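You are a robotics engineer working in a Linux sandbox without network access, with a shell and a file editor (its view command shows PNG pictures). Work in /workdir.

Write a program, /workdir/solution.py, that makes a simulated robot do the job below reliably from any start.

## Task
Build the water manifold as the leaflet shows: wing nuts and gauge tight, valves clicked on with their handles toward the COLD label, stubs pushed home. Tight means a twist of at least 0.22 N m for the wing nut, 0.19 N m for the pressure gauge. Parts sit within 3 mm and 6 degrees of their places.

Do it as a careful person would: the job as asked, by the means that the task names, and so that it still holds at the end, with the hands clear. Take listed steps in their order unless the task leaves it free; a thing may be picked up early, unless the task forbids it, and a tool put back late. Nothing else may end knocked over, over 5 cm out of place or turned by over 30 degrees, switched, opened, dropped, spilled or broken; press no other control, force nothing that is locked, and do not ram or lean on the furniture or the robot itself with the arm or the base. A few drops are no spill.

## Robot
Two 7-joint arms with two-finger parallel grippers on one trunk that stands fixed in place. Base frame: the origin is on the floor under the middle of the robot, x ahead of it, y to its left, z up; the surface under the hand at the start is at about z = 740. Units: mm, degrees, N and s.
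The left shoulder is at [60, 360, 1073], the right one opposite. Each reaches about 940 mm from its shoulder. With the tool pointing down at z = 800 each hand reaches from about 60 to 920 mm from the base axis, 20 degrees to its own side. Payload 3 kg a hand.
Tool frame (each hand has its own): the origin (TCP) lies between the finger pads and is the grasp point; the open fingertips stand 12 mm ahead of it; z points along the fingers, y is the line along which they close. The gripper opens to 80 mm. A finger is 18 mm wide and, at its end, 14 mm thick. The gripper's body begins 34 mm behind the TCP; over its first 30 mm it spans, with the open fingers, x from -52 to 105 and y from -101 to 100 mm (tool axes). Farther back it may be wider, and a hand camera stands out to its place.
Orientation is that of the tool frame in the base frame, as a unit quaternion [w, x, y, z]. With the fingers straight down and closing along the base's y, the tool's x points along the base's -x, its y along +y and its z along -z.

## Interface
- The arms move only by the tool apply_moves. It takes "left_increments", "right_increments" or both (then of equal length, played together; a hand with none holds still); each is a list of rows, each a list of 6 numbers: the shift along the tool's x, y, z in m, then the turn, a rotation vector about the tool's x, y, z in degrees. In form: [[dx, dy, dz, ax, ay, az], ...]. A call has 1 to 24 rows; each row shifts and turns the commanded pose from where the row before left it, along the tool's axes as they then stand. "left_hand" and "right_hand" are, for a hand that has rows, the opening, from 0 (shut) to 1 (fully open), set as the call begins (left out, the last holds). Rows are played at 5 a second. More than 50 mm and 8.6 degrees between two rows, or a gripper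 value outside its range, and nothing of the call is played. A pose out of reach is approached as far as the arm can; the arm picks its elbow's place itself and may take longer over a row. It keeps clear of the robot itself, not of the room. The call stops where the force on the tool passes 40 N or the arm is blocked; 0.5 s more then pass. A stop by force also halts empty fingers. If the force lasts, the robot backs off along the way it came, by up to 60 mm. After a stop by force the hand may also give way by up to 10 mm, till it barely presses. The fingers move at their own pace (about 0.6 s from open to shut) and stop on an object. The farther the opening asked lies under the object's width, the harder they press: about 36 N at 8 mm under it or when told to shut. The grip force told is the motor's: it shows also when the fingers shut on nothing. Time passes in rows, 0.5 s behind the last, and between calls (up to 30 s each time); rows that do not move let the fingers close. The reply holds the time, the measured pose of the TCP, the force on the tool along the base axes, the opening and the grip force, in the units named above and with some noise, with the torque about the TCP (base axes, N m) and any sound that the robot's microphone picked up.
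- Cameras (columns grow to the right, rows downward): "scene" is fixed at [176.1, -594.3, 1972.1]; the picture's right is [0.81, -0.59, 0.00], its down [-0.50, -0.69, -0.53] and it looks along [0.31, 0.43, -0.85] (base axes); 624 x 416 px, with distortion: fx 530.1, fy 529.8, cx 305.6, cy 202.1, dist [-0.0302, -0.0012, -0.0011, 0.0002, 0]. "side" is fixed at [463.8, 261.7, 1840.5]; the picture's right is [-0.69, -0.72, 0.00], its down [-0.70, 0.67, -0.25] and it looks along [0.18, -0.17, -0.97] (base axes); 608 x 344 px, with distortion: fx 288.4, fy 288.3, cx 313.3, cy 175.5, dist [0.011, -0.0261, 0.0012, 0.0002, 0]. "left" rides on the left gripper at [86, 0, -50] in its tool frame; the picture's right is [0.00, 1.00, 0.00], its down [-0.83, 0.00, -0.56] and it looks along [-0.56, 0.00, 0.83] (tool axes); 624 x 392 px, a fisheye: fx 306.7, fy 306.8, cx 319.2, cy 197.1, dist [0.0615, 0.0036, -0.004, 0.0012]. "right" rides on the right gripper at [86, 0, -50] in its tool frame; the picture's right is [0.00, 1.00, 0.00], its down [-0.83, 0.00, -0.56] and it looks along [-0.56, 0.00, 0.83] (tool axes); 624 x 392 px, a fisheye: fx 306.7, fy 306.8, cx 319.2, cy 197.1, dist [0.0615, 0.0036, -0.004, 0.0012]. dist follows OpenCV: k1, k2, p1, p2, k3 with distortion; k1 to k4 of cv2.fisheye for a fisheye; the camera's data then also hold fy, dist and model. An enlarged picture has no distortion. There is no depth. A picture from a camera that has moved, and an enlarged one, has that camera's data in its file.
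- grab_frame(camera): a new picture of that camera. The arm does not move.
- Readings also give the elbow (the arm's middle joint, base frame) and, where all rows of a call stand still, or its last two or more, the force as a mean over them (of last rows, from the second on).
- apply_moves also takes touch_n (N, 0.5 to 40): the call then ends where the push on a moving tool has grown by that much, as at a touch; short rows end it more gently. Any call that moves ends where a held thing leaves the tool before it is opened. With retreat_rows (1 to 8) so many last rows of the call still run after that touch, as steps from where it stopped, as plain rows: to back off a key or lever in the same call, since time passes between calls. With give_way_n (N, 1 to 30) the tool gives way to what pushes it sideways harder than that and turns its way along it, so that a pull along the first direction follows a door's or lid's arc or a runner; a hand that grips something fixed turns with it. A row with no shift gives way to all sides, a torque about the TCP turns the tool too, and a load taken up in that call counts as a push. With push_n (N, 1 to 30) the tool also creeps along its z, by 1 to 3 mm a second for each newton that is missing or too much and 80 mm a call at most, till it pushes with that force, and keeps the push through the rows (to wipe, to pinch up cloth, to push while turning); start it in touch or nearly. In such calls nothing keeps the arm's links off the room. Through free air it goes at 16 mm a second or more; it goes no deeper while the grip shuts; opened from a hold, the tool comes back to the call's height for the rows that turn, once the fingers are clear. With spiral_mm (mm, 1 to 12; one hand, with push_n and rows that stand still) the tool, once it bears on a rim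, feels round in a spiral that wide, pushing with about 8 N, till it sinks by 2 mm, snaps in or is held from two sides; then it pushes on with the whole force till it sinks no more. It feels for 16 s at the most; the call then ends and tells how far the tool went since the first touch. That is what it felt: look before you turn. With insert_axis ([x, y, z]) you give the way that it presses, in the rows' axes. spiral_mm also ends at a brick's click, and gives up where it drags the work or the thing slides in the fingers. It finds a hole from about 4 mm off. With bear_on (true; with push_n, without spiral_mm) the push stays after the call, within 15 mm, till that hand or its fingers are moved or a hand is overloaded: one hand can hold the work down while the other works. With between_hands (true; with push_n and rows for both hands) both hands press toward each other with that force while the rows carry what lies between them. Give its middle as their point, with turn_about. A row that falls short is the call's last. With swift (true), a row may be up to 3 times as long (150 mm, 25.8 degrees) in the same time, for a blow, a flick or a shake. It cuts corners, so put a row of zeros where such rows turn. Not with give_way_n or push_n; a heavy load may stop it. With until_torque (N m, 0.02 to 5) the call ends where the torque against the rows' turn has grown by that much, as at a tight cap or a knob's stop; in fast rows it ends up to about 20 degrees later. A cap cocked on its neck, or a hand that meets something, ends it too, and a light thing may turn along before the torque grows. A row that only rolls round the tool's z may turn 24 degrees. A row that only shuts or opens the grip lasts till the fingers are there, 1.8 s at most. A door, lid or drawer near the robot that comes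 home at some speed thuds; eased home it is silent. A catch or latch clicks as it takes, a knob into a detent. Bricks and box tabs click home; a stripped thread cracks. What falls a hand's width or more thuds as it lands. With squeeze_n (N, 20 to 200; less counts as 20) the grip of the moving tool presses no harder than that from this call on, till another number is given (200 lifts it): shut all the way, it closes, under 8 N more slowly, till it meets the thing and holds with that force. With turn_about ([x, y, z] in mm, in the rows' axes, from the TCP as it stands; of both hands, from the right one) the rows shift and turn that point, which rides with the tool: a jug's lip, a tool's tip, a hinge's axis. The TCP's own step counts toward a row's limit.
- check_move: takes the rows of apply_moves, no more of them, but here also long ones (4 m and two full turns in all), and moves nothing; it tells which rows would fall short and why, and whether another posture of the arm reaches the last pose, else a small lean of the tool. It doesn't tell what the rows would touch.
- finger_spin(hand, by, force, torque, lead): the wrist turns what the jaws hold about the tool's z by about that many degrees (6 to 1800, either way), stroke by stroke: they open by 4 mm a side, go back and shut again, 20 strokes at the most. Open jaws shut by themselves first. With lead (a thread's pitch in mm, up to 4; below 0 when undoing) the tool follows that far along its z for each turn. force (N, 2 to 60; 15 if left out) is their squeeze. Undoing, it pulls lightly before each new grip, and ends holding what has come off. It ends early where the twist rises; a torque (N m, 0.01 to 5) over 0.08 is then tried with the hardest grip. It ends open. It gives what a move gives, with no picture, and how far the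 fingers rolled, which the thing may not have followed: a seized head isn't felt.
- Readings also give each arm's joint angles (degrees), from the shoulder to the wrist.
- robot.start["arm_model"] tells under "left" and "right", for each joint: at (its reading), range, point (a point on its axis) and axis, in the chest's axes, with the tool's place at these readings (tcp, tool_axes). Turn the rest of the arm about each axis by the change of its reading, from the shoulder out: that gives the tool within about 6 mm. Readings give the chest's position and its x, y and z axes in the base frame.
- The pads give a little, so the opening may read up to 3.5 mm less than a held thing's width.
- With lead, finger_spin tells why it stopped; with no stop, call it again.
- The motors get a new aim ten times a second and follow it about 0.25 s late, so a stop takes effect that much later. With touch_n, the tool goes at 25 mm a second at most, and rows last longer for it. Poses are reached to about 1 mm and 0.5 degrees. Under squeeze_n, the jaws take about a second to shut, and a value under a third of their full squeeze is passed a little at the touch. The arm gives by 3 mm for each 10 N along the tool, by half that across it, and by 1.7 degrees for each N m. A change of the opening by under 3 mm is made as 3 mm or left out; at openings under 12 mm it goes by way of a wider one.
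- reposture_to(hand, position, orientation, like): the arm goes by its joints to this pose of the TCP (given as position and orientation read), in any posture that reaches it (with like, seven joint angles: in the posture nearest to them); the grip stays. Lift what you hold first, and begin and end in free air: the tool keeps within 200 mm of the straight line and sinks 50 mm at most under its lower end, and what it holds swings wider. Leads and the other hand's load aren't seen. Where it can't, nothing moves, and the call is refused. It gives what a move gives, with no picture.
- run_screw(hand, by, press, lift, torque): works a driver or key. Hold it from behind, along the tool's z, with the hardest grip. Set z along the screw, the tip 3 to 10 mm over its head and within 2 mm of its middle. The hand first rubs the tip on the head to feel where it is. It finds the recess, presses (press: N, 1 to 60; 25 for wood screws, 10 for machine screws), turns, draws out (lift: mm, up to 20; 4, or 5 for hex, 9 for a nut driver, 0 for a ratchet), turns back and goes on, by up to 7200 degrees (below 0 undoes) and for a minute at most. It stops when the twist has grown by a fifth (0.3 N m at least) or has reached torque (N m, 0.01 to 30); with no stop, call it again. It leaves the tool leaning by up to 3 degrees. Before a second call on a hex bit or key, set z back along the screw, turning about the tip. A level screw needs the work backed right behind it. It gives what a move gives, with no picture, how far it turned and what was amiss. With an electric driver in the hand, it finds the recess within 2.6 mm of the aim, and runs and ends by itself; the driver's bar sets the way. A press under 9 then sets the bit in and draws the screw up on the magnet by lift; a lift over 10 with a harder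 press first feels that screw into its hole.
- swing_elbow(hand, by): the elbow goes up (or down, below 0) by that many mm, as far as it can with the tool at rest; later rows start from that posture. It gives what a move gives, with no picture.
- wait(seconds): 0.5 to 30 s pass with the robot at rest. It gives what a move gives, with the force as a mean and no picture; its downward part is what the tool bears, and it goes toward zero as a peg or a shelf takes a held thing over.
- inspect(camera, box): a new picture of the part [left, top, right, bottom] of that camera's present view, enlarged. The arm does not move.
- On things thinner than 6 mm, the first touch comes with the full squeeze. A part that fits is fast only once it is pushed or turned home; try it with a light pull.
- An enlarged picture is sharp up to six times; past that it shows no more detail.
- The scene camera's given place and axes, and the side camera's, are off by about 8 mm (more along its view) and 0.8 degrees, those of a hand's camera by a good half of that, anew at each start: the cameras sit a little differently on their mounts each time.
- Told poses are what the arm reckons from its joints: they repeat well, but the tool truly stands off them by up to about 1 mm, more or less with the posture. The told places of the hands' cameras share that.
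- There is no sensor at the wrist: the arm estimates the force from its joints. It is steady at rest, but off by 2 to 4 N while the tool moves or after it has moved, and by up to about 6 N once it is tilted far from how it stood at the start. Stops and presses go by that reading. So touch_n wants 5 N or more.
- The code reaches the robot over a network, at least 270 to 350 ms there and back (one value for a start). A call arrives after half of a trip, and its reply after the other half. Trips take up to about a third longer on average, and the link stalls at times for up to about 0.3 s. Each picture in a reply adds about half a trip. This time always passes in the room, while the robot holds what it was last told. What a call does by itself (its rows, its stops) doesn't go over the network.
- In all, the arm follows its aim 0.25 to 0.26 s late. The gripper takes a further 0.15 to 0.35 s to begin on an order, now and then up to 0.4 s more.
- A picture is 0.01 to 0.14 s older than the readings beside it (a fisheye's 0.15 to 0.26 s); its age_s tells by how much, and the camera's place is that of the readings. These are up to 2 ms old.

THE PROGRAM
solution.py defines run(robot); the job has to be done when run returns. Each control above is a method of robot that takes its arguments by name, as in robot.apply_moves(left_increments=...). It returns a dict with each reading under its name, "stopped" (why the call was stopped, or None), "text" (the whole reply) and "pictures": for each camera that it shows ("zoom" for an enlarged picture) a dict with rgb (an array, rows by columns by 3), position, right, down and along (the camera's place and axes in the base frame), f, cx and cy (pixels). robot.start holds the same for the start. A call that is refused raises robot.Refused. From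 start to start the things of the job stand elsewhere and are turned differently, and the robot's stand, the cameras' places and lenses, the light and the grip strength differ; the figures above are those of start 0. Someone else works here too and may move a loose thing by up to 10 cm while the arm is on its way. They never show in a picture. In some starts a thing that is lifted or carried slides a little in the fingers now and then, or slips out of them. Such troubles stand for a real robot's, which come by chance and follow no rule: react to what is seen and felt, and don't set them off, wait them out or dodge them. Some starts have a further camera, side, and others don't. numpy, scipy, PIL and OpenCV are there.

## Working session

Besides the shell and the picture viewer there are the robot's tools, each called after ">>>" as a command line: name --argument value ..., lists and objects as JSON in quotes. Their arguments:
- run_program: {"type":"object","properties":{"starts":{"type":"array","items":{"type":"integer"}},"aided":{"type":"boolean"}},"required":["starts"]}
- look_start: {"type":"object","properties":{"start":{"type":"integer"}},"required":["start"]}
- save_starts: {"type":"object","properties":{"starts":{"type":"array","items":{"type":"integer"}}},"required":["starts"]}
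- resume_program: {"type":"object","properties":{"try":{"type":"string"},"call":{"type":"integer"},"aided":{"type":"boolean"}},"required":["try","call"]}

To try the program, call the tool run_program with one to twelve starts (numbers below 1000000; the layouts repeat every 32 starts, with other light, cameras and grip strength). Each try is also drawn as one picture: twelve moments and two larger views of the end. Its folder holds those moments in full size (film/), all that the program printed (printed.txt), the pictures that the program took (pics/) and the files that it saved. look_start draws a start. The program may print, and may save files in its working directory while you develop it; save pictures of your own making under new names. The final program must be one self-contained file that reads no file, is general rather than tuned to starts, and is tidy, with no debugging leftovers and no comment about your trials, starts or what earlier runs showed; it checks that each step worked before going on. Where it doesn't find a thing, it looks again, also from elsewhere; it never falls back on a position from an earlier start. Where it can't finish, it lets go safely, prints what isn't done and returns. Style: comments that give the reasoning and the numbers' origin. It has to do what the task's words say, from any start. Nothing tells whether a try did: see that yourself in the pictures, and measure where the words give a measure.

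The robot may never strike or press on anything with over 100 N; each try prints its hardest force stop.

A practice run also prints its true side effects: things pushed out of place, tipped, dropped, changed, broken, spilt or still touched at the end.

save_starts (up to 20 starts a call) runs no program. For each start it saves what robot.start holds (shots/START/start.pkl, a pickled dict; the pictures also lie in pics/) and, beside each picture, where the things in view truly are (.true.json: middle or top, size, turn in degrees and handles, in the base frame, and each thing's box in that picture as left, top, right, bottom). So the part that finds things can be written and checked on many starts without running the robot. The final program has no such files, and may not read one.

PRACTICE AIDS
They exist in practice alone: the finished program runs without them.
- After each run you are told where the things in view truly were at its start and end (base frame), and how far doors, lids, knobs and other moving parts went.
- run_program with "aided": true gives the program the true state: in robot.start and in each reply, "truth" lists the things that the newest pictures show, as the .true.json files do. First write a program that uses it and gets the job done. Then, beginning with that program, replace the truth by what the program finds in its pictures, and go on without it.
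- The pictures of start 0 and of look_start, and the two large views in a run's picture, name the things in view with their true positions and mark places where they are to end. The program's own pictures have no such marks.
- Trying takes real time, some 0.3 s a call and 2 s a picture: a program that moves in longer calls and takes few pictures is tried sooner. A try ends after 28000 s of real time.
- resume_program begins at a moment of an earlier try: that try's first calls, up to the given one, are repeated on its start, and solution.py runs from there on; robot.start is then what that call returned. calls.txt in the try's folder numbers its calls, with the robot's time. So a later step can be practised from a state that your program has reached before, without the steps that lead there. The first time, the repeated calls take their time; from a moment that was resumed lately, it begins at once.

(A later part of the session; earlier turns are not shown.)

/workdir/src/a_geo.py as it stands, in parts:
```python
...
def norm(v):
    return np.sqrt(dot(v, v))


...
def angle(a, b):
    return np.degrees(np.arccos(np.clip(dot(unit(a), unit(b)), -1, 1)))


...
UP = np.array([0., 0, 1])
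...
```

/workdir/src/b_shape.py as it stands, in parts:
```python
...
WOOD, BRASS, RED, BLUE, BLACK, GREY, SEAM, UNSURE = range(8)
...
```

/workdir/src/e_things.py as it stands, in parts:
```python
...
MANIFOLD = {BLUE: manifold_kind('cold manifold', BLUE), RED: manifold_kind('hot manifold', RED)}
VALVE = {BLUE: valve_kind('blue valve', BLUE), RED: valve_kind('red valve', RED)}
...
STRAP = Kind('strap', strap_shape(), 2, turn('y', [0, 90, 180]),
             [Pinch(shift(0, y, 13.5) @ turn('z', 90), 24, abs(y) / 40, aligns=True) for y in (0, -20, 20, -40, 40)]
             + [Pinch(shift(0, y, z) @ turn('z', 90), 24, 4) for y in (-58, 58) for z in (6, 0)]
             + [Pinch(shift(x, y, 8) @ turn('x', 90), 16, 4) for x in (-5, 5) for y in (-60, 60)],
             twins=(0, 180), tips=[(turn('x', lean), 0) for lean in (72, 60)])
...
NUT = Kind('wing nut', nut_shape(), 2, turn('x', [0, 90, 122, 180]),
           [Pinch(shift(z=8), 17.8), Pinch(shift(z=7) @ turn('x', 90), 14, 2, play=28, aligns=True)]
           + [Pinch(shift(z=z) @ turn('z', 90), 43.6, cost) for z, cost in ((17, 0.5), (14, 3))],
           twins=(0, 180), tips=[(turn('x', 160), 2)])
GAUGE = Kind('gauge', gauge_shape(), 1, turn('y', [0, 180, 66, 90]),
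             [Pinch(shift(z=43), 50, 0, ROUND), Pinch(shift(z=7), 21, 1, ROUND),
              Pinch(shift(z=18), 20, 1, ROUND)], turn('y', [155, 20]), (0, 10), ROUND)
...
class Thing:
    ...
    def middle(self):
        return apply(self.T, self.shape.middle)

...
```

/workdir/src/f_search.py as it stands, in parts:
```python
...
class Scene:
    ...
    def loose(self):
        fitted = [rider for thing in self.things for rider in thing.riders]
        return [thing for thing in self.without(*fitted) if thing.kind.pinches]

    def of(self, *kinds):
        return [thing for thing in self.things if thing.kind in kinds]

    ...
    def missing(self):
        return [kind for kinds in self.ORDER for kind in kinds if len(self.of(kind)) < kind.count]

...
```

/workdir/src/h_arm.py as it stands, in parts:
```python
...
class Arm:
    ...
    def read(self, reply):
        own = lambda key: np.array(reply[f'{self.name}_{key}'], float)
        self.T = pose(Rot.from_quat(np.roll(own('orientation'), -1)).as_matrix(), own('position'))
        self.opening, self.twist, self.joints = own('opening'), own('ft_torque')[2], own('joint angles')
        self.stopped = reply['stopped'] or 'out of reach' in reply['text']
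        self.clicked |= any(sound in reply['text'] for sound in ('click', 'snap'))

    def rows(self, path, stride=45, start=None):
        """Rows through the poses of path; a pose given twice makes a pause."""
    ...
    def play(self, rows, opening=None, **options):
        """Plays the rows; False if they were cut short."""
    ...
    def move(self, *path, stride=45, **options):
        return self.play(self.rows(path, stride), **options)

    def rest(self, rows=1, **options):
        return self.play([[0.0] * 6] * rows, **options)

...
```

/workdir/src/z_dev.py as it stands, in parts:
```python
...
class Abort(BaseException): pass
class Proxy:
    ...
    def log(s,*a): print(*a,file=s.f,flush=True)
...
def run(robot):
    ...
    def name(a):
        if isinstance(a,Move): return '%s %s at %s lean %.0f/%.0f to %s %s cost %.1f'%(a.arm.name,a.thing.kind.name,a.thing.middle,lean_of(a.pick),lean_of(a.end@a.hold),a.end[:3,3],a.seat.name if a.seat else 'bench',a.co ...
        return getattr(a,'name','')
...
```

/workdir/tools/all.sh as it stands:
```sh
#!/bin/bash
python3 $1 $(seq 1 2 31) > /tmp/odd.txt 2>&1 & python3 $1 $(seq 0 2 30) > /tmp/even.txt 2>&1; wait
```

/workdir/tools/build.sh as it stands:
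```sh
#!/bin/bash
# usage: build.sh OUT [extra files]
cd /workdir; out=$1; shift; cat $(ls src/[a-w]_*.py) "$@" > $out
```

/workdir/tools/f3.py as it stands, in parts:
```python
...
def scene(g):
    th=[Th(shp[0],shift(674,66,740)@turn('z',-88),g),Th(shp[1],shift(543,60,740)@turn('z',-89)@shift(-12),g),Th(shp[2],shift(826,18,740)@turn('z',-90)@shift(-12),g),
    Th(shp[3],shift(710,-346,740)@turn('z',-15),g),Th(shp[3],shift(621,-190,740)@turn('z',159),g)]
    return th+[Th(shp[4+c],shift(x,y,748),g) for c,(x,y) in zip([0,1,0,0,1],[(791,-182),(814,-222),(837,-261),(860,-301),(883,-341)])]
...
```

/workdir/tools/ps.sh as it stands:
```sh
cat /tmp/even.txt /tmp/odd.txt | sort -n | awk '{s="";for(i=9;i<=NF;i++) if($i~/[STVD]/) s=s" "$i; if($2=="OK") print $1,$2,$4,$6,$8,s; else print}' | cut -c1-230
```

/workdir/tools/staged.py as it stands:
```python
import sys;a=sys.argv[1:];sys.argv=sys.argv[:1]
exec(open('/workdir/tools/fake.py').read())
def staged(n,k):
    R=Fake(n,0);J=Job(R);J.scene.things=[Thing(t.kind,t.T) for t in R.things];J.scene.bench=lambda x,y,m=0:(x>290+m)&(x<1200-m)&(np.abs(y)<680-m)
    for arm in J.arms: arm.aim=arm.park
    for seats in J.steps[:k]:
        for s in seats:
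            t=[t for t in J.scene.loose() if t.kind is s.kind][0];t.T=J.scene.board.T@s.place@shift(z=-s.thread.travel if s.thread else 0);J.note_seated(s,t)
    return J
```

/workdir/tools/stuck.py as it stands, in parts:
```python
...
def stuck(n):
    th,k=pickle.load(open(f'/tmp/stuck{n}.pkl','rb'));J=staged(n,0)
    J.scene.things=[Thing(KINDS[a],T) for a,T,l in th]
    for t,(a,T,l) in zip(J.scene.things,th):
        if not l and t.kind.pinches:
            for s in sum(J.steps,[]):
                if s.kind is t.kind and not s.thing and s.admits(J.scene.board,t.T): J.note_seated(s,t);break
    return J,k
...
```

```bash
cd /workdir; cat tools/fake.py; cat > /tmp/exp2.py <<'E'
def dropping(J,R,when):
    carry=J.carry
    def c(planner,move):
        k=when(move)
        if not k: return carry(planner,move)
        arm=move.arm;play=arm.play
        def p(rows,**o):
            arm.play=play;play(rows[:k]);R.log('FORCED DROP',move.thing.kind.name,k,arm.T[:3,3]);print('\ndrop',move.thing.kind.name,'z%.0f@%d'%(arm.T[2,3],R.n),end=' ')
            play(rows[k:k+2] or [[0.]*6],opening=arm.opening+5);arm.rest(opening=0);return False
        arm.play=p;return carry(planner,move)
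    J.carry=c
def experiment(J,R):
    global CAP_SETBACKS,CAP_T
    CAP_SETBACKS,CAP_T=40,2300;J.SETBACKS=12
    rng=np.random.default_rng(int(abs(R.start['left_position'][0]*10)))
    quota={MANIFOLD[BLUE]:rng.integers(2),STRAP:2,NUT:3,GAUGE:2,VALVE[BLUE]:2,VALVE[RED]:1};quota[MANIFOLD[RED]]=1-quota[MANIFOLD[BLUE]];fresh=[True];last=[None];stuck=[0]
    def when(move):
        kind=move.thing.kind
        if quota.get(kind,0)>0 and (move.seat or fresh[0] and rng.random()<.5):
            quota[kind]-=1;fresh[0]=False;last[0]=(kind,[t.middle for t in J.scene.of(kind) if t is not move.thing]);return int(rng.integers(2,10))
        if move.seat: fresh[0]=True
    dropping(J,R,when)
    truth={};ins=R.r.inspect
    def insp(**k):
        r=ins(**k)
        for t in r.get('truth') or []: truth[t.get('name'),str(t.get('centre'))]=t
        return r
    R.r.inspect=insp
    sv=J.survey
    def survey():
        truth.clear();sv()
        if last[0]:
            kind,before=last[0];last[0]=None
            R.log('TRUTH',[v for k,v in truth.items() if kind.name.split()[-1] in k[0]])
            new=[x for x in J.scene.of(kind) if min([99]+[norm(x.middle-b) for b in before])>6]
            print('found',[(*x.middle.round().astype(int).tolist(),round(angle(x.T[:3,2],UP))) for x in new],*[k.name for k in J.scene.missing() if k.pinches],end=' ')
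    J.survey=survey
    def tighten(seat): seat.fast=True
    J.tighten=tighten
    br=J.bring
    def bring(seats):
        try: br(seats);stuck[0]=0
        except Setback as e:
            if str(e).startswith('no '):
                stuck[0]+=1
                if stuck[0]>=2:
                    print('\nUNRECOVERED',e,'@%d'%R.n);stuck[0]=0
                    if seats[0].kind in MANIFOLD.values(): raise Abort('manifold')
                    gone=seats[0]
                    if 'no way' in str(e) or True: gone=next((s for s in seats[::-1] if not any(t.kind is s.kind for t in J.scene.loose())),seats[-1])
                    for step in J.steps:
                        if gone in step: step.remove(gone)
                    if gone.kind is STRAP: J.steps[2][:]=[s for s in J.steps[2] if s.place[0,3]!=gone.place[0,3]]
                    return
            raise
    J.bring=bring
    J.steps[5][:]=[]
    global print
    pr=print
    def print(*a,**k):
        s=' '.join(map(str,a))
        if 'stopped on its way' in s or s.startswith('at call'): return
        pr(*a,**k)
    J.run()
E
sed -i 's/^    global print$//; s/^    global CAP_SETBACKS,CAP_T$/    global CAP_SETBACKS,CAP_T,print\n    import builtins/; s/    pr=print/    pr=builtins.print/; s/print(.\\ndrop/print('"'"'\\ndrop/' /tmp/exp2.py; tools/build.sh /tmp/try.py src/z_dev.py /tmp/exp2.py; python3 -c "import ast;ast.parse(open('/tmp/try.py').read())"
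```

```text
# offline fake robot: kinematic, crude contact, ray-cast pictures.  env: TROUBLE=seed, SURVEY=1, VERB=1, STEPS=a:b
__name__='x';exec(open('/workdir/tools/chk.py').read())
import traceback
exec(open('/workdir/tools/dls.py').read())
RGB=np.array([[205,178,138],[175,135,35],[195,42,40],[36,80,172],[30,30,32],[142,141,138],[0,0,0],[105,100,92]],np.float32)
LIGHT=unit(np.array([.3,.2,1.]))
_pl={}
def planes_of(h):
    if id(h) not in _pl: _pl[id(h)]=(h,np.unique(h.equations.round(5),axis=0))
    return _pl[id(h)][1]
FH={}
def render(cam,f,cen,things,tool,opening,rng):
    N=624;u=(np.arange(N)[:,None]-cen)/f;D=(np.stack(np.broadcast_arrays(u[None,:,0],u[:,1:],1.),-1)@cam[:3,:3].T).astype(np.float32);o=cam[:3,3]
    Z=np.where(D[...,2]<0,(TABLE-o[2])/np.minimum(D[...,2],-1e-6),1e6).astype(np.float32);P=o+D*Z[...,None]
    on=(P[...,0]>290)&(P[...,0]<1200)&(np.abs(P[...,1])<680)
    im=np.where(on[...,None],RGB[0]*(1+.02*np.sin(P[...,1:2]/3+np.sin(P[...,:1]/40))),np.float32([150,148,145])).astype(np.float32)
    items=[(t.T,h,c) for t in things for h,(_,c) in zip(t.shape.hulls,t.shape.pieces)]
    k=round(float(opening),1)
    if k not in FH: FH[k]=[ConvexHull(c) for c in finger_corners(k)]
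    items+=[(tool,h,BLACK if i%2==0 else GREY) for i,h in enumerate(FH[k])]
    ci=inv(cam)
    for T,h,c in items:
        L=apply(ci@T,h.points)
        if L[:,2].max()<5: continue
        if L[:,2].min()<5: a,b=np.zeros(2,int),np.full(2,N)
        else:
            uv=f*L[:,:2]/L[:,2:]+cen;a=np.clip(uv.min(0),0,N).astype(int);b=np.clip(uv.max(0)+2,0,N).astype(int)
        if (b<=a).any(): continue
        pl=(planes_of(h)@inv(T));s=(slice(a[1],b[1]),slice(a[0],b[0]));d=D[s].reshape(-1,3)
        r=d@pl[:,:3].T.astype(np.float32);h0=(pl[:,:3]@o+pl[:,3]).astype(np.float32);r[np.abs(r)<1e-7]=1e-7;t=-h0/r
        en=np.where(r<0,t,-1);i=en.argmax(1);en=en[np.arange(len(i)),i];lv=np.where(r>0,t,1e7).min(1)
        hit=((en<lv)&(en>5)&(en<Z[s].ravel())).reshape(Z[s].shape)
        n=pl[i,:3].reshape(hit.shape+(3,))[hit];Z[s][hit]=en.reshape(hit.shape)[hit]
        im[s][hit]=RGB[c]*(.62+.38*np.maximum(n@LIGHT,-.3))[:,None]
    im=cv2.GaussianBlur(im,(0,0),.9)+rng.normal(0,1.5,im.shape)
    return np.clip(im,0,255).astype(np.uint8)
class Fake:
    class Refused(Exception): pass
    def __init__(s,n,trouble):
        s.start=pickle.load(open(f'/workdir/shots/{n}/start.pkl','rb'));s.things=load(n)[0];s.rng=np.random.default_rng(n+100*trouble);s.trouble=trouble
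        for t in s.things:
            if t.kind.pinches and t.info[0] is False and levelled(t) is not None and abs(levelled(t)[2,3]-t.T[2,3])<1.5 and norm(offset(levelled(t),t.T)[3:])<.1: t.T=levelled(t)
        s.board=[t for t in s.things if t.kind is BOARD][0];s.seats=[x for st in leaflet() for x in st];s.t=0;s.calls=0;s.pics=0;s.events=[];s.order=[]
        s.h={}
        for h in('left','right'):
            a=types.SimpleNamespace(chain=Chain(s.start,h),T=pose(Rot.from_quat(np.roll(s.start[h+'_orientation'],-1)).as_matrix(),s.start[h+'_position']),open=80.,ask=80.,load=None,G=None,twist=0.,fixed=None)
            a.C=a.T.copy();s.h[h]=a
        s.moved=0;s.drops=0;s.cpu=time.process_time()
    def ev(s,m):
        s.events.append(m)
        if VERB: print('   ! %.0f'%s.t,m)
    def reply(s,stopped=None,text=''):
        r={'stopped':stopped,'text':text,'t':s.t}
        for h,a in s.h.items():
            T=nudge(a.T,np.r_[s.rng.normal(0,.2,3),s.rng.normal(0,.002,3)])
            r.update({h+'_position':T[:3,3],h+'_orientation':np.roll(Rot.from_matrix(T[:3,:3]).as_quat(),1),h+'_opening':a.open,h+'_wrist_force':np.zeros(3),h+'_ft_torque':np.r_[0,0,a.twist+s.rng.normal(0,.02)],h+'_joint angles':np.array(Arm.PARKED)})
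        s.cpu=time.process_time();return r
    def tick(s): s.t+=time.process_time()-s.cpu+.35;s.calls+=1
    def seat_of(s,t): return next((x for x in s.seats if x.thing is t),None)
    def aligned(s,t,T):
        for x in s.seats:
            if x.kind is t.kind and x.thing is None and (x.on is None or x.on.thing):
                G=x.nearest(s.board,T);m=offset(G,T)
                if norm(m[:2])<1.2 and np.degrees(norm(m[3:5]))<4 and abs(np.degrees(m[5]))<8 and m[2]<x.depth+6: return x,G,m[2]
    def contact(s,a,T):
        H=apply(T,np.vstack([BODY,finger_points(a.open)]))
        if H[:,2].min()<TABLE-.3: return 'hand-table'
        L=None
        if a.load:
            LT=T@a.G;al=s.aligned(a.load,LT)
            if al:
                if al[2]<0: return 'seat'
            else:
                L=apply(LT,np.vstack([a.load.shape.skin[:500],a.load.shape.corners[::3]]))
                if L[:,2].min()<min(TABLE,a.low)-.2: return 'load-table'
        for t in s.things:
            if t is a.load or t is a.fixed: continue
            for P,w in((H,'hand'),(L,'load')):
                if P is None or (w=='load' and t in a.touching): continue
                P=P[norm(P-t.middle)<t.shape.radius]
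                if len(P) and t.shape.distance(apply(inv(t.T),P)).min()<-.4: return w+'-'+t.kind.name
    def release(s,a,dropped=False):
        t=a.load;a.load=None;al=None if dropped else s.aligned(t,t.T)
        if al and al[2]<al[0].depth-1:
            x=al[0];t.T=al[1];x.thing=t;s.board.riders.append(t);s.order.append(x.name);x.fast=x.fast or getattr(t,'clicked',False);x.angle=0
            if not x.thread: s.ev('seated '+x.name) if VERB else None
            return
        low=apply(t.T,t.shape.corners)[:,2].min()-TABLE;T=Thing(t.kind,t.kind.grounded(t.T,TABLE));T=levelled(T)
        if low<=4 and not dropped and t.kind.tips:
            sp=t.kind.righting(t.T);t.budge(np.r_[np.cross(sp,UP)*(t.middle[2]-TABLE),sp]);t.put(t.kind.grounded(t.T,TABLE));t.rolled=True
        elif low>4 or T is None or dropped:
            if not dropped: s.ev('FELL %s %.0f'%(t.kind.name,low))
            rest=t.kind.rests[s.rng.integers(len(t.kind.rests))];s.scatter(t,shift(*t.middle[:2],TABLE)@turn('z',s.rng.uniform(0,360))@rest,0)
        else:
            if np.degrees(norm(offset(T,t.T)[3:]))>6: s.ev('TIPPED %s %.0f'%(t.kind.name,np.degrees(norm(offset(T,t.T)[3:]))))
            t.T=T
    def scatter(s,t,T,lo):
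        R=Relief([x for x in s.things if x is not t and x not in t.riders])
        for k in range(300):
            d=s.rng.uniform(lo,100 if lo else 30+k);b=s.rng.uniform(0,7);U=shift(d*np.cos(b),d*np.sin(b))@T;P=apply(U,t.shape.skin[:300])
            if R.height(P,10).max()<=TABLE and P[:,0].min()>320 and P[:,0].max()<900 and np.abs(P[:,1]).max()<620: t.put(U);return True
    def grip(s,a,ask):
        if ask>a.open+.5:
            a.fixed=a.load
            if a.load: s.release(a)
            a.twist=0;a.open=ask
            c=s.contact(a,a.T);a.fixed=None
            if c: s.ev('OPEN INTO '+c)
            return
        if a.load or a.fixed: return
        for t in sorted(s.things,key=lambda t:norm(t.middle-a.T[:3,3])):
            if norm(t.middle-a.T[:3,3])>t.shape.radius+15 or not t.kind.pinches: continue
            def inpad(T):
                P=apply(inv(a.T)@T,np.vstack([t.shape.skin,t.shape.edge]));return P[(np.abs(P[:,0])<9)&(P[:,2]>-10)&(P[:,2]<12)&(np.abs(P[:,1])<a.open/2+1)]
            P=inpad(t.T)
            if len(P) and np.ptp(P[:,1])>ask:
                for _ in range(30*(not s.seat_of(t))):
                    c=a.T[:3,3];Ts=[shift(*c)@turn('z',d)@shift(*-c)@t.T for d in(4,-4,8,-8)];w=[np.ptp(inpad(T)[:,1]) for T in Ts]
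                    if min(w)>np.ptp(P[:,1])-1.2: break
                    t.T=Ts[np.argmin(w)];P=inpad(t.T)
                a.open=np.ptp(P[:,1])-1.2;x=s.seat_of(t)
                if x and (x.thread and x.angle>0 or x.thread and abs(a.T[2,2])>.999 or x.push and x.fast): a.fixed=t;return
                if x: s.board.riders.remove(t);x.thing=None;s.ev('UNSEATED '+x.name)
                t.T=a.T@shift(y=-(P[:,1].max()+P[:,1].min())/2)@inv(a.T)@t.T;a.load=t;a.G=inv(a.T)@t.T;t.clicked=False
                P=apply(t.T,np.vstack([t.shape.skin[:500],t.shape.corners[::3]]));a.low=P[:,2].min();a.lifted=0
                a.touching=[o for o in s.things if o is not t and o.shape.distance(apply(inv(o.T),P[::2])).min()<0 ];a.z0=a.T[2,3];return
        a.open=ask
    def apply_moves(s,left_increments=None,right_increments=None,left_hand=None,right_hand=None,touch_n=None,until_torque=None,push_n=None,spiral_mm=None,insert_axis=None):
        s.tick();h='left' if left_increments is not None else 'right';a=s.h[h];rows=np.array(left_increments if h=='left' else right_increments,float);ask=left_hand if h=='left' else right_hand
        assert 1<=len(rows)<=24 and np.isfinite(rows).all()
        for r in rows: assert norm(r[:3])<=.05 and (norm(r[3:])<=8.6 or(norm(r[3:5])==0 and abs(r[5])<=24)),r
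        if ask is not None:
            if abs(ask*80-a.ask)>1 and not rows[0].any(): s.t+=.7
            a.ask=ask*80;s.grip(a,ask*80)
        s.t+=.5;text=''
        if spiral_mm:
            s.ev('spiral');s.t+=5
            for x in s.seats:
                if x.kind is a.load.kind and not x.thing:
                    m=offset(x.nearest(s.board,a.load.T),a.load.T)
                    if norm(m[:2])<4 and m[2]<x.depth+2: a.T=a.C=shift(*-m[:3])@a.T;a.load.T=a.T@a.G
            return s.reply()
        if push_n:
            t=min((t for t in s.things if t.kind.pinches),key=lambda t:norm(t.middle-a.T[:3,3]));d=a.T[:3,:3]@rows[:,:3].sum(0)*1000;s.ev('(drag %s %.0f)'%(t.kind.name,norm(d)))
            t.T=shift(*.95*d[:2])@t.T@turn('z',-5);a.C=a.T=shift(*d)@a.T;return s.reply()
        Cs=[a.C]
        for r in rows: Cs.append(Cs[-1]@nudge(np.eye(4),np.r_[1000*r[:3],np.radians(r[3:])]))
        if rows.any():
            q,ok=a.chain.solve(np.array(Cs));res=np.degrees(np.minimum(q-a.chain.lo,a.chain.hi-q))
            if not ok.all() or np.abs(np.diff(q[:,6])).max()>1:
                i=np.argmin(ok);s.ev('REACH %s %s stretch %.0f q %s'%(h,Cs[i][:3,3].round(),a.chain.stretch(Cs[i]),np.degrees(q[i]).round()));return s.reply(text='out of reach')
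            s.minres=min(getattr(s,'minres',99),res.min())
            if res.min()<8: i=res.min(1).argmin();s.ev('LIMIT %s %s q %s'%(h,Cs[i][:3,3].round(),np.degrees(q[i]).round()))
        if s.trouble and not a.load and not touch_n and norm(rows[:,:3].sum(0))>.15 and s.pics>10 and s.moved<2 and s.rng.random()<.12:
            t=min((t for t in s.things if (t.kind.pinches or t is s.board) and not s.seat_of(t) and t.kind not in STUB.values()),key=lambda t:norm(t.middle-Cs[-1][:3,3]))
            if s.rng.random()<.25: t=s.board
            T=shift(*t.middle)@turn('z',s.rng.uniform(-20,20))@shift(*-t.middle)@t.T
            if levelled(t) is not None and t.info and abs(t.kind.grounded(t.T,TABLE)[2,3]-t.T[2,3])<3 and s.scatter(t,T,30): s.moved+=1;s.ev('(moved %s)'%t.kind.name)
        for i,(A,B) in enumerate(zip(Cs,Cs[1:])):
            st=offset(A,B);d=norm(st[:3]);s.t+=max(.2,d/25) if touch_n else .2
            if not st.any(): continue
            n=int(np.ceil(max(d/(.7 if touch_n and d<3 else 3 if touch_n else 20),1)))
            if a.fixed and abs(rows[i,5])>0:
                x=s.seat_of(a.fixed);full=x.thread.travel/x.thread.pitch*360;go=min(rows[i,5],full+30-x.angle);x.angle+=go
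                a.fixed.T=shift(z=-(min(x.angle,full)-min(x.angle-go,full))/360*x.thread.pitch)@a.fixed.T@turn('z',-go)
                a.twist=a.twist+.06*rows[i,5] if x.angle>full else 0;x.fast=x.fast or a.twist>.25;a.C=a.T=B
                if until_torque and a.twist>until_torque: a.twist=.1;return s.reply('torque')
                continue
            for k in range(1,n+1):
                T=nudge(A,st*k/n);c=s.contact(a,T)
                if c:
                    a.C=a.T
                    if not touch_n: s.ev('COLLISION %s %s'%(c,T[:3,3].round()))
                    elif c not in('seat','load-table') and touch_n<10: s.ev('touch '+c)
                    if c=='seat' and touch_n and touch_n>15 and not a.load.clicked: a.load.clicked=True;text='sound: a click'
                    if c.startswith('hand') and touch_n and touch_n>15:
                        for x in s.seats:
                            if x.thing and norm((x.thing.T-T)[:2,3])<5: x.fast=True
                    return s.reply('force',text)
                a.C=a.T=T
                if a.load:
                    a.load.T=T@a.G
                    if T[2,3]>a.z0+40: a.touching=[];a.low=TABLE
            if a.load and s.trouble and not touch_n and d>25 and apply(a.load.T,a.load.shape.corners)[:,2].min()>TABLE+60:
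                u=s.rng.random()
                if u<.02:
                    a.G=shift(*a.T[2,:3]*-s.rng.uniform(1,4))@turn('y',s.rng.uniform(-8,8))@a.G;a.load.T=a.T@a.G;s.ev('(slid %s)'%a.load.kind.name)
                elif u<.027 and s.drops<2:
                    s.drops+=1;s.ev('(dropped %s)'%a.load.kind.name);s.release(a,True);a.open=a.ask;return s.reply('thing left')
        return s.reply(None,text)
    def inspect(s,camera,box):
        s.tick();s.t+=.15;s.pics+=1;a=s.h[camera];L=s.start['pictures'][camera];b=np.array(box,float);assert b[0]>=0 and b[1]>=0 and b[2]<=624 and b[3]<=392,box
        m=np.tan((b.reshape(2,2)-[L['cx'],L['cy']])/L['f']);cam=a.T@CAMERA;f=624/(m[1]-m[0]).max();cen=311.5-f*m.mean(0)
        rgb=render(cam,f,cen,s.things,a.T,a.open,s.rng)
        if VERB: cv2.imwrite('/tmp/fp/%03d.png'%s.pics,rgb[...,::-1])
        s.cpu=time.process_time()
        return {'pictures':{'zoom':dict(rgb=rgb,position=cam[:3,3],right=cam[:3,0],down=cam[:3,1],along=cam[:3,2],f=f,cx=cen[0],cy=cen[1])}}
VERB=int(os.environ.get('VERB',0));os.makedirs('/tmp/fp',exist_ok=True)
def go(n):
    t0=time.time();R=Fake(n,int(os.environ.get('TROUBLE',0)));J=Job(R);log=[]
    if not os.environ.get('SURVEY'):
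        J.scene.things=[Thing(t.kind,nudge(t.T,np.r_[R.rng.normal(0,.7,2),0,0,0,R.rng.normal(0,.01)])) for t in R.things];J.surveys=1;R.pics=10
        J.scene.bench=lambda x,y,m=0:(x>290+m)&(x<1200-m)&(np.abs(y)<680-m)
        for a in J.arms:
            a.wood=np.log(213/186),np.log(186/146);J.fly(a,a.park)
    pick=J.pick
    def logged(pl,m):
        m=pick(pl,m)
        if not m: return m
        w='%s%s:%d/%d%s'%(m.arm.name[0],m.thing.kind.name.split()[-1][:3],lean_of(m.pick),lean_of(m.end@m.hold),'' if m.seat else '*');log.append(w)
        if VERB: print('%.0f'%R.t,w,'cost %.1f'%m.cost,'real %.0f'%(time.time()-t0))
        return m
    J.pick=logged
    try: J.run()
    except Exception: traceback.print_exc(file=sys.stdout)
    print(n,'OK' if all(x.done for x in R.seats) else 'FAIL','t %.0f calls %d pics %d real %.0f minres %.0f'%(R.t,R.calls,R.pics,time.time()-t0,R.minres),' '.join(log),[e for e in R.events if not e.startswith('seated')],flush=True)
for n in map(int,sys.argv[1:]): go(n)
```

```bash
cd /workdir; time (tools/all.sh tools/plan.py > /tmp/plan_out.txt; cat tools/ps.sh >/dev/null; tools/ps.sh)
```

```text
0 OK 28 20 2.7 
1 OK 28 18 3.1 
2 OK 30 24 3.1  rn0/0*V
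3 OK 26 16 2.4 
4 OK 27 19 2.5  rn0/0*V
5 OK 27 19 2.7 
6 OK 28 21 3.1  rn10/10*V rn5/5*V lv4/20*T lv28/13*T
7 OK 28 18 2.1  lv36/20*T
8 OK 25 14 1.4  DRAGrn59/30/o70
9 OK 27 20 3.0  rs5/5*S lv5/15*T
10 OK 30 21 2.7  DRAGls60/45/o70 rn5/5*V DRAGlv60/15/o70
11 OK 27 20 2.8 
12 OK 24 16 2.3 
13 OK 26 14 1.2 
14 OK 27 21 2.7 
15 OK 26 17 3.6  rn10/10*V
16 OK 25 16 1.9 
17 OK 27 17 2.5  rn10/10*V
18 OK 30 19 2.5  rs5/5*S rs20/20*S rn15/15*V
19 OK 27 16 2.1  lv10/4*T lv4/5*T
20 OK 29 19 2.7  rn15/15*SV rv15/2*T
21 OK 27 16 1.9  lv6/7*T
22 OK 27 22 2.6 
23 OK 28 17 2.5  rn10/10*V
24 OK 26 19 3.0  rn20/20*V rv15/14*T
25 OK 27 16 2.0  rs20/20*S
26 OK 26 15 1.7 
27 OK 28 21 2.6  rs10/10*S
28 OK 25 13 1.7  rn20/20*V
29 OK 26 19 2.7  rn25/25*V
30 OK 26 15 2.1  rn0/0*V
31 OK 27 21 2.7 
real	4m56.457s
user	9m27.418s
sys	0m3.573s
```

```bash
cd /workdir; time (python3 tools/fake.py 13 & TROUBLE=1 python3 tools/fake.py 12; wait); cat /tmp/exp2.py | tail -12
```

```text
13 OK t 1106 calls 504 pics 117 real 150 minres 13 lman:0/0 rman:15/15 rstr:9/9 rstr:9/9 rnut:14/14* rnut:45/45 rnut:4/4* rnut:50/40 lgau:9/9 lval:52/40* lval:0/0 lval:52/39* lval:0/0 lval:51/39* lval:10/9 rval:47/44* rval:4/5 lval:3/3* lval:42/50* lval:0/0 rstu:0/0 rstu:0/0 rstu:0/0 rstu:0/0 rstu:0/0 []
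Setback: no way to bring the strap at the inlet end
Setback: the right hand was stopped on its way
Setback: no way to bring the strap at the inlet end
Setback: no way to bring the strap at the inlet end
Setback: no way to bring the strap at the inlet end
Setback: no way to bring the strap at the inlet end
Setback: no way to bring the strap at the inlet end
Setback: no way to bring the strap at the inlet end
Setback: no way to bring the strap at the inlet end
Not done: strap at the inlet end, wing nut at the closed end, wing nut at the inlet end, gauge, cold valve 1, cold valve 2, cold valve 3, hot valve 1, hot valve 2, cold stub 1, cold stub 2, cold stub 3, hot stub 1, hot stub 2
12 FAIL t 717 calls 277 pics 118 real 225 minres 24 lman:30/29 lman:5/4 rstr:14/14 rstr:0/0 ['(moved strap)', '(moved wing nut)', 'touch hand-table', '(dropped strap)']
                    if gone.kind is STRAP: J.steps[2][:]=[s for s in J.steps[2] if s.place[0,3]!=gone.place[0,3]]
                    return
            raise
    J.bring=bring
    J.steps[5][:]=[]

    pr=builtins.print
    def print(*a,**k):
        s=' '.join(map(str,a))
        if 'stopped on its way' in s or s.startswith('at call'): return
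        pr(*a,**k)
    J.run()
real	3m45.468s
user	5m49.583s
sys	0m17.793s
```

```bash
cd /workdir; tools/build.sh solution.py src/z_dev.py /tmp/exp2.py
```

```text
(no output)
```

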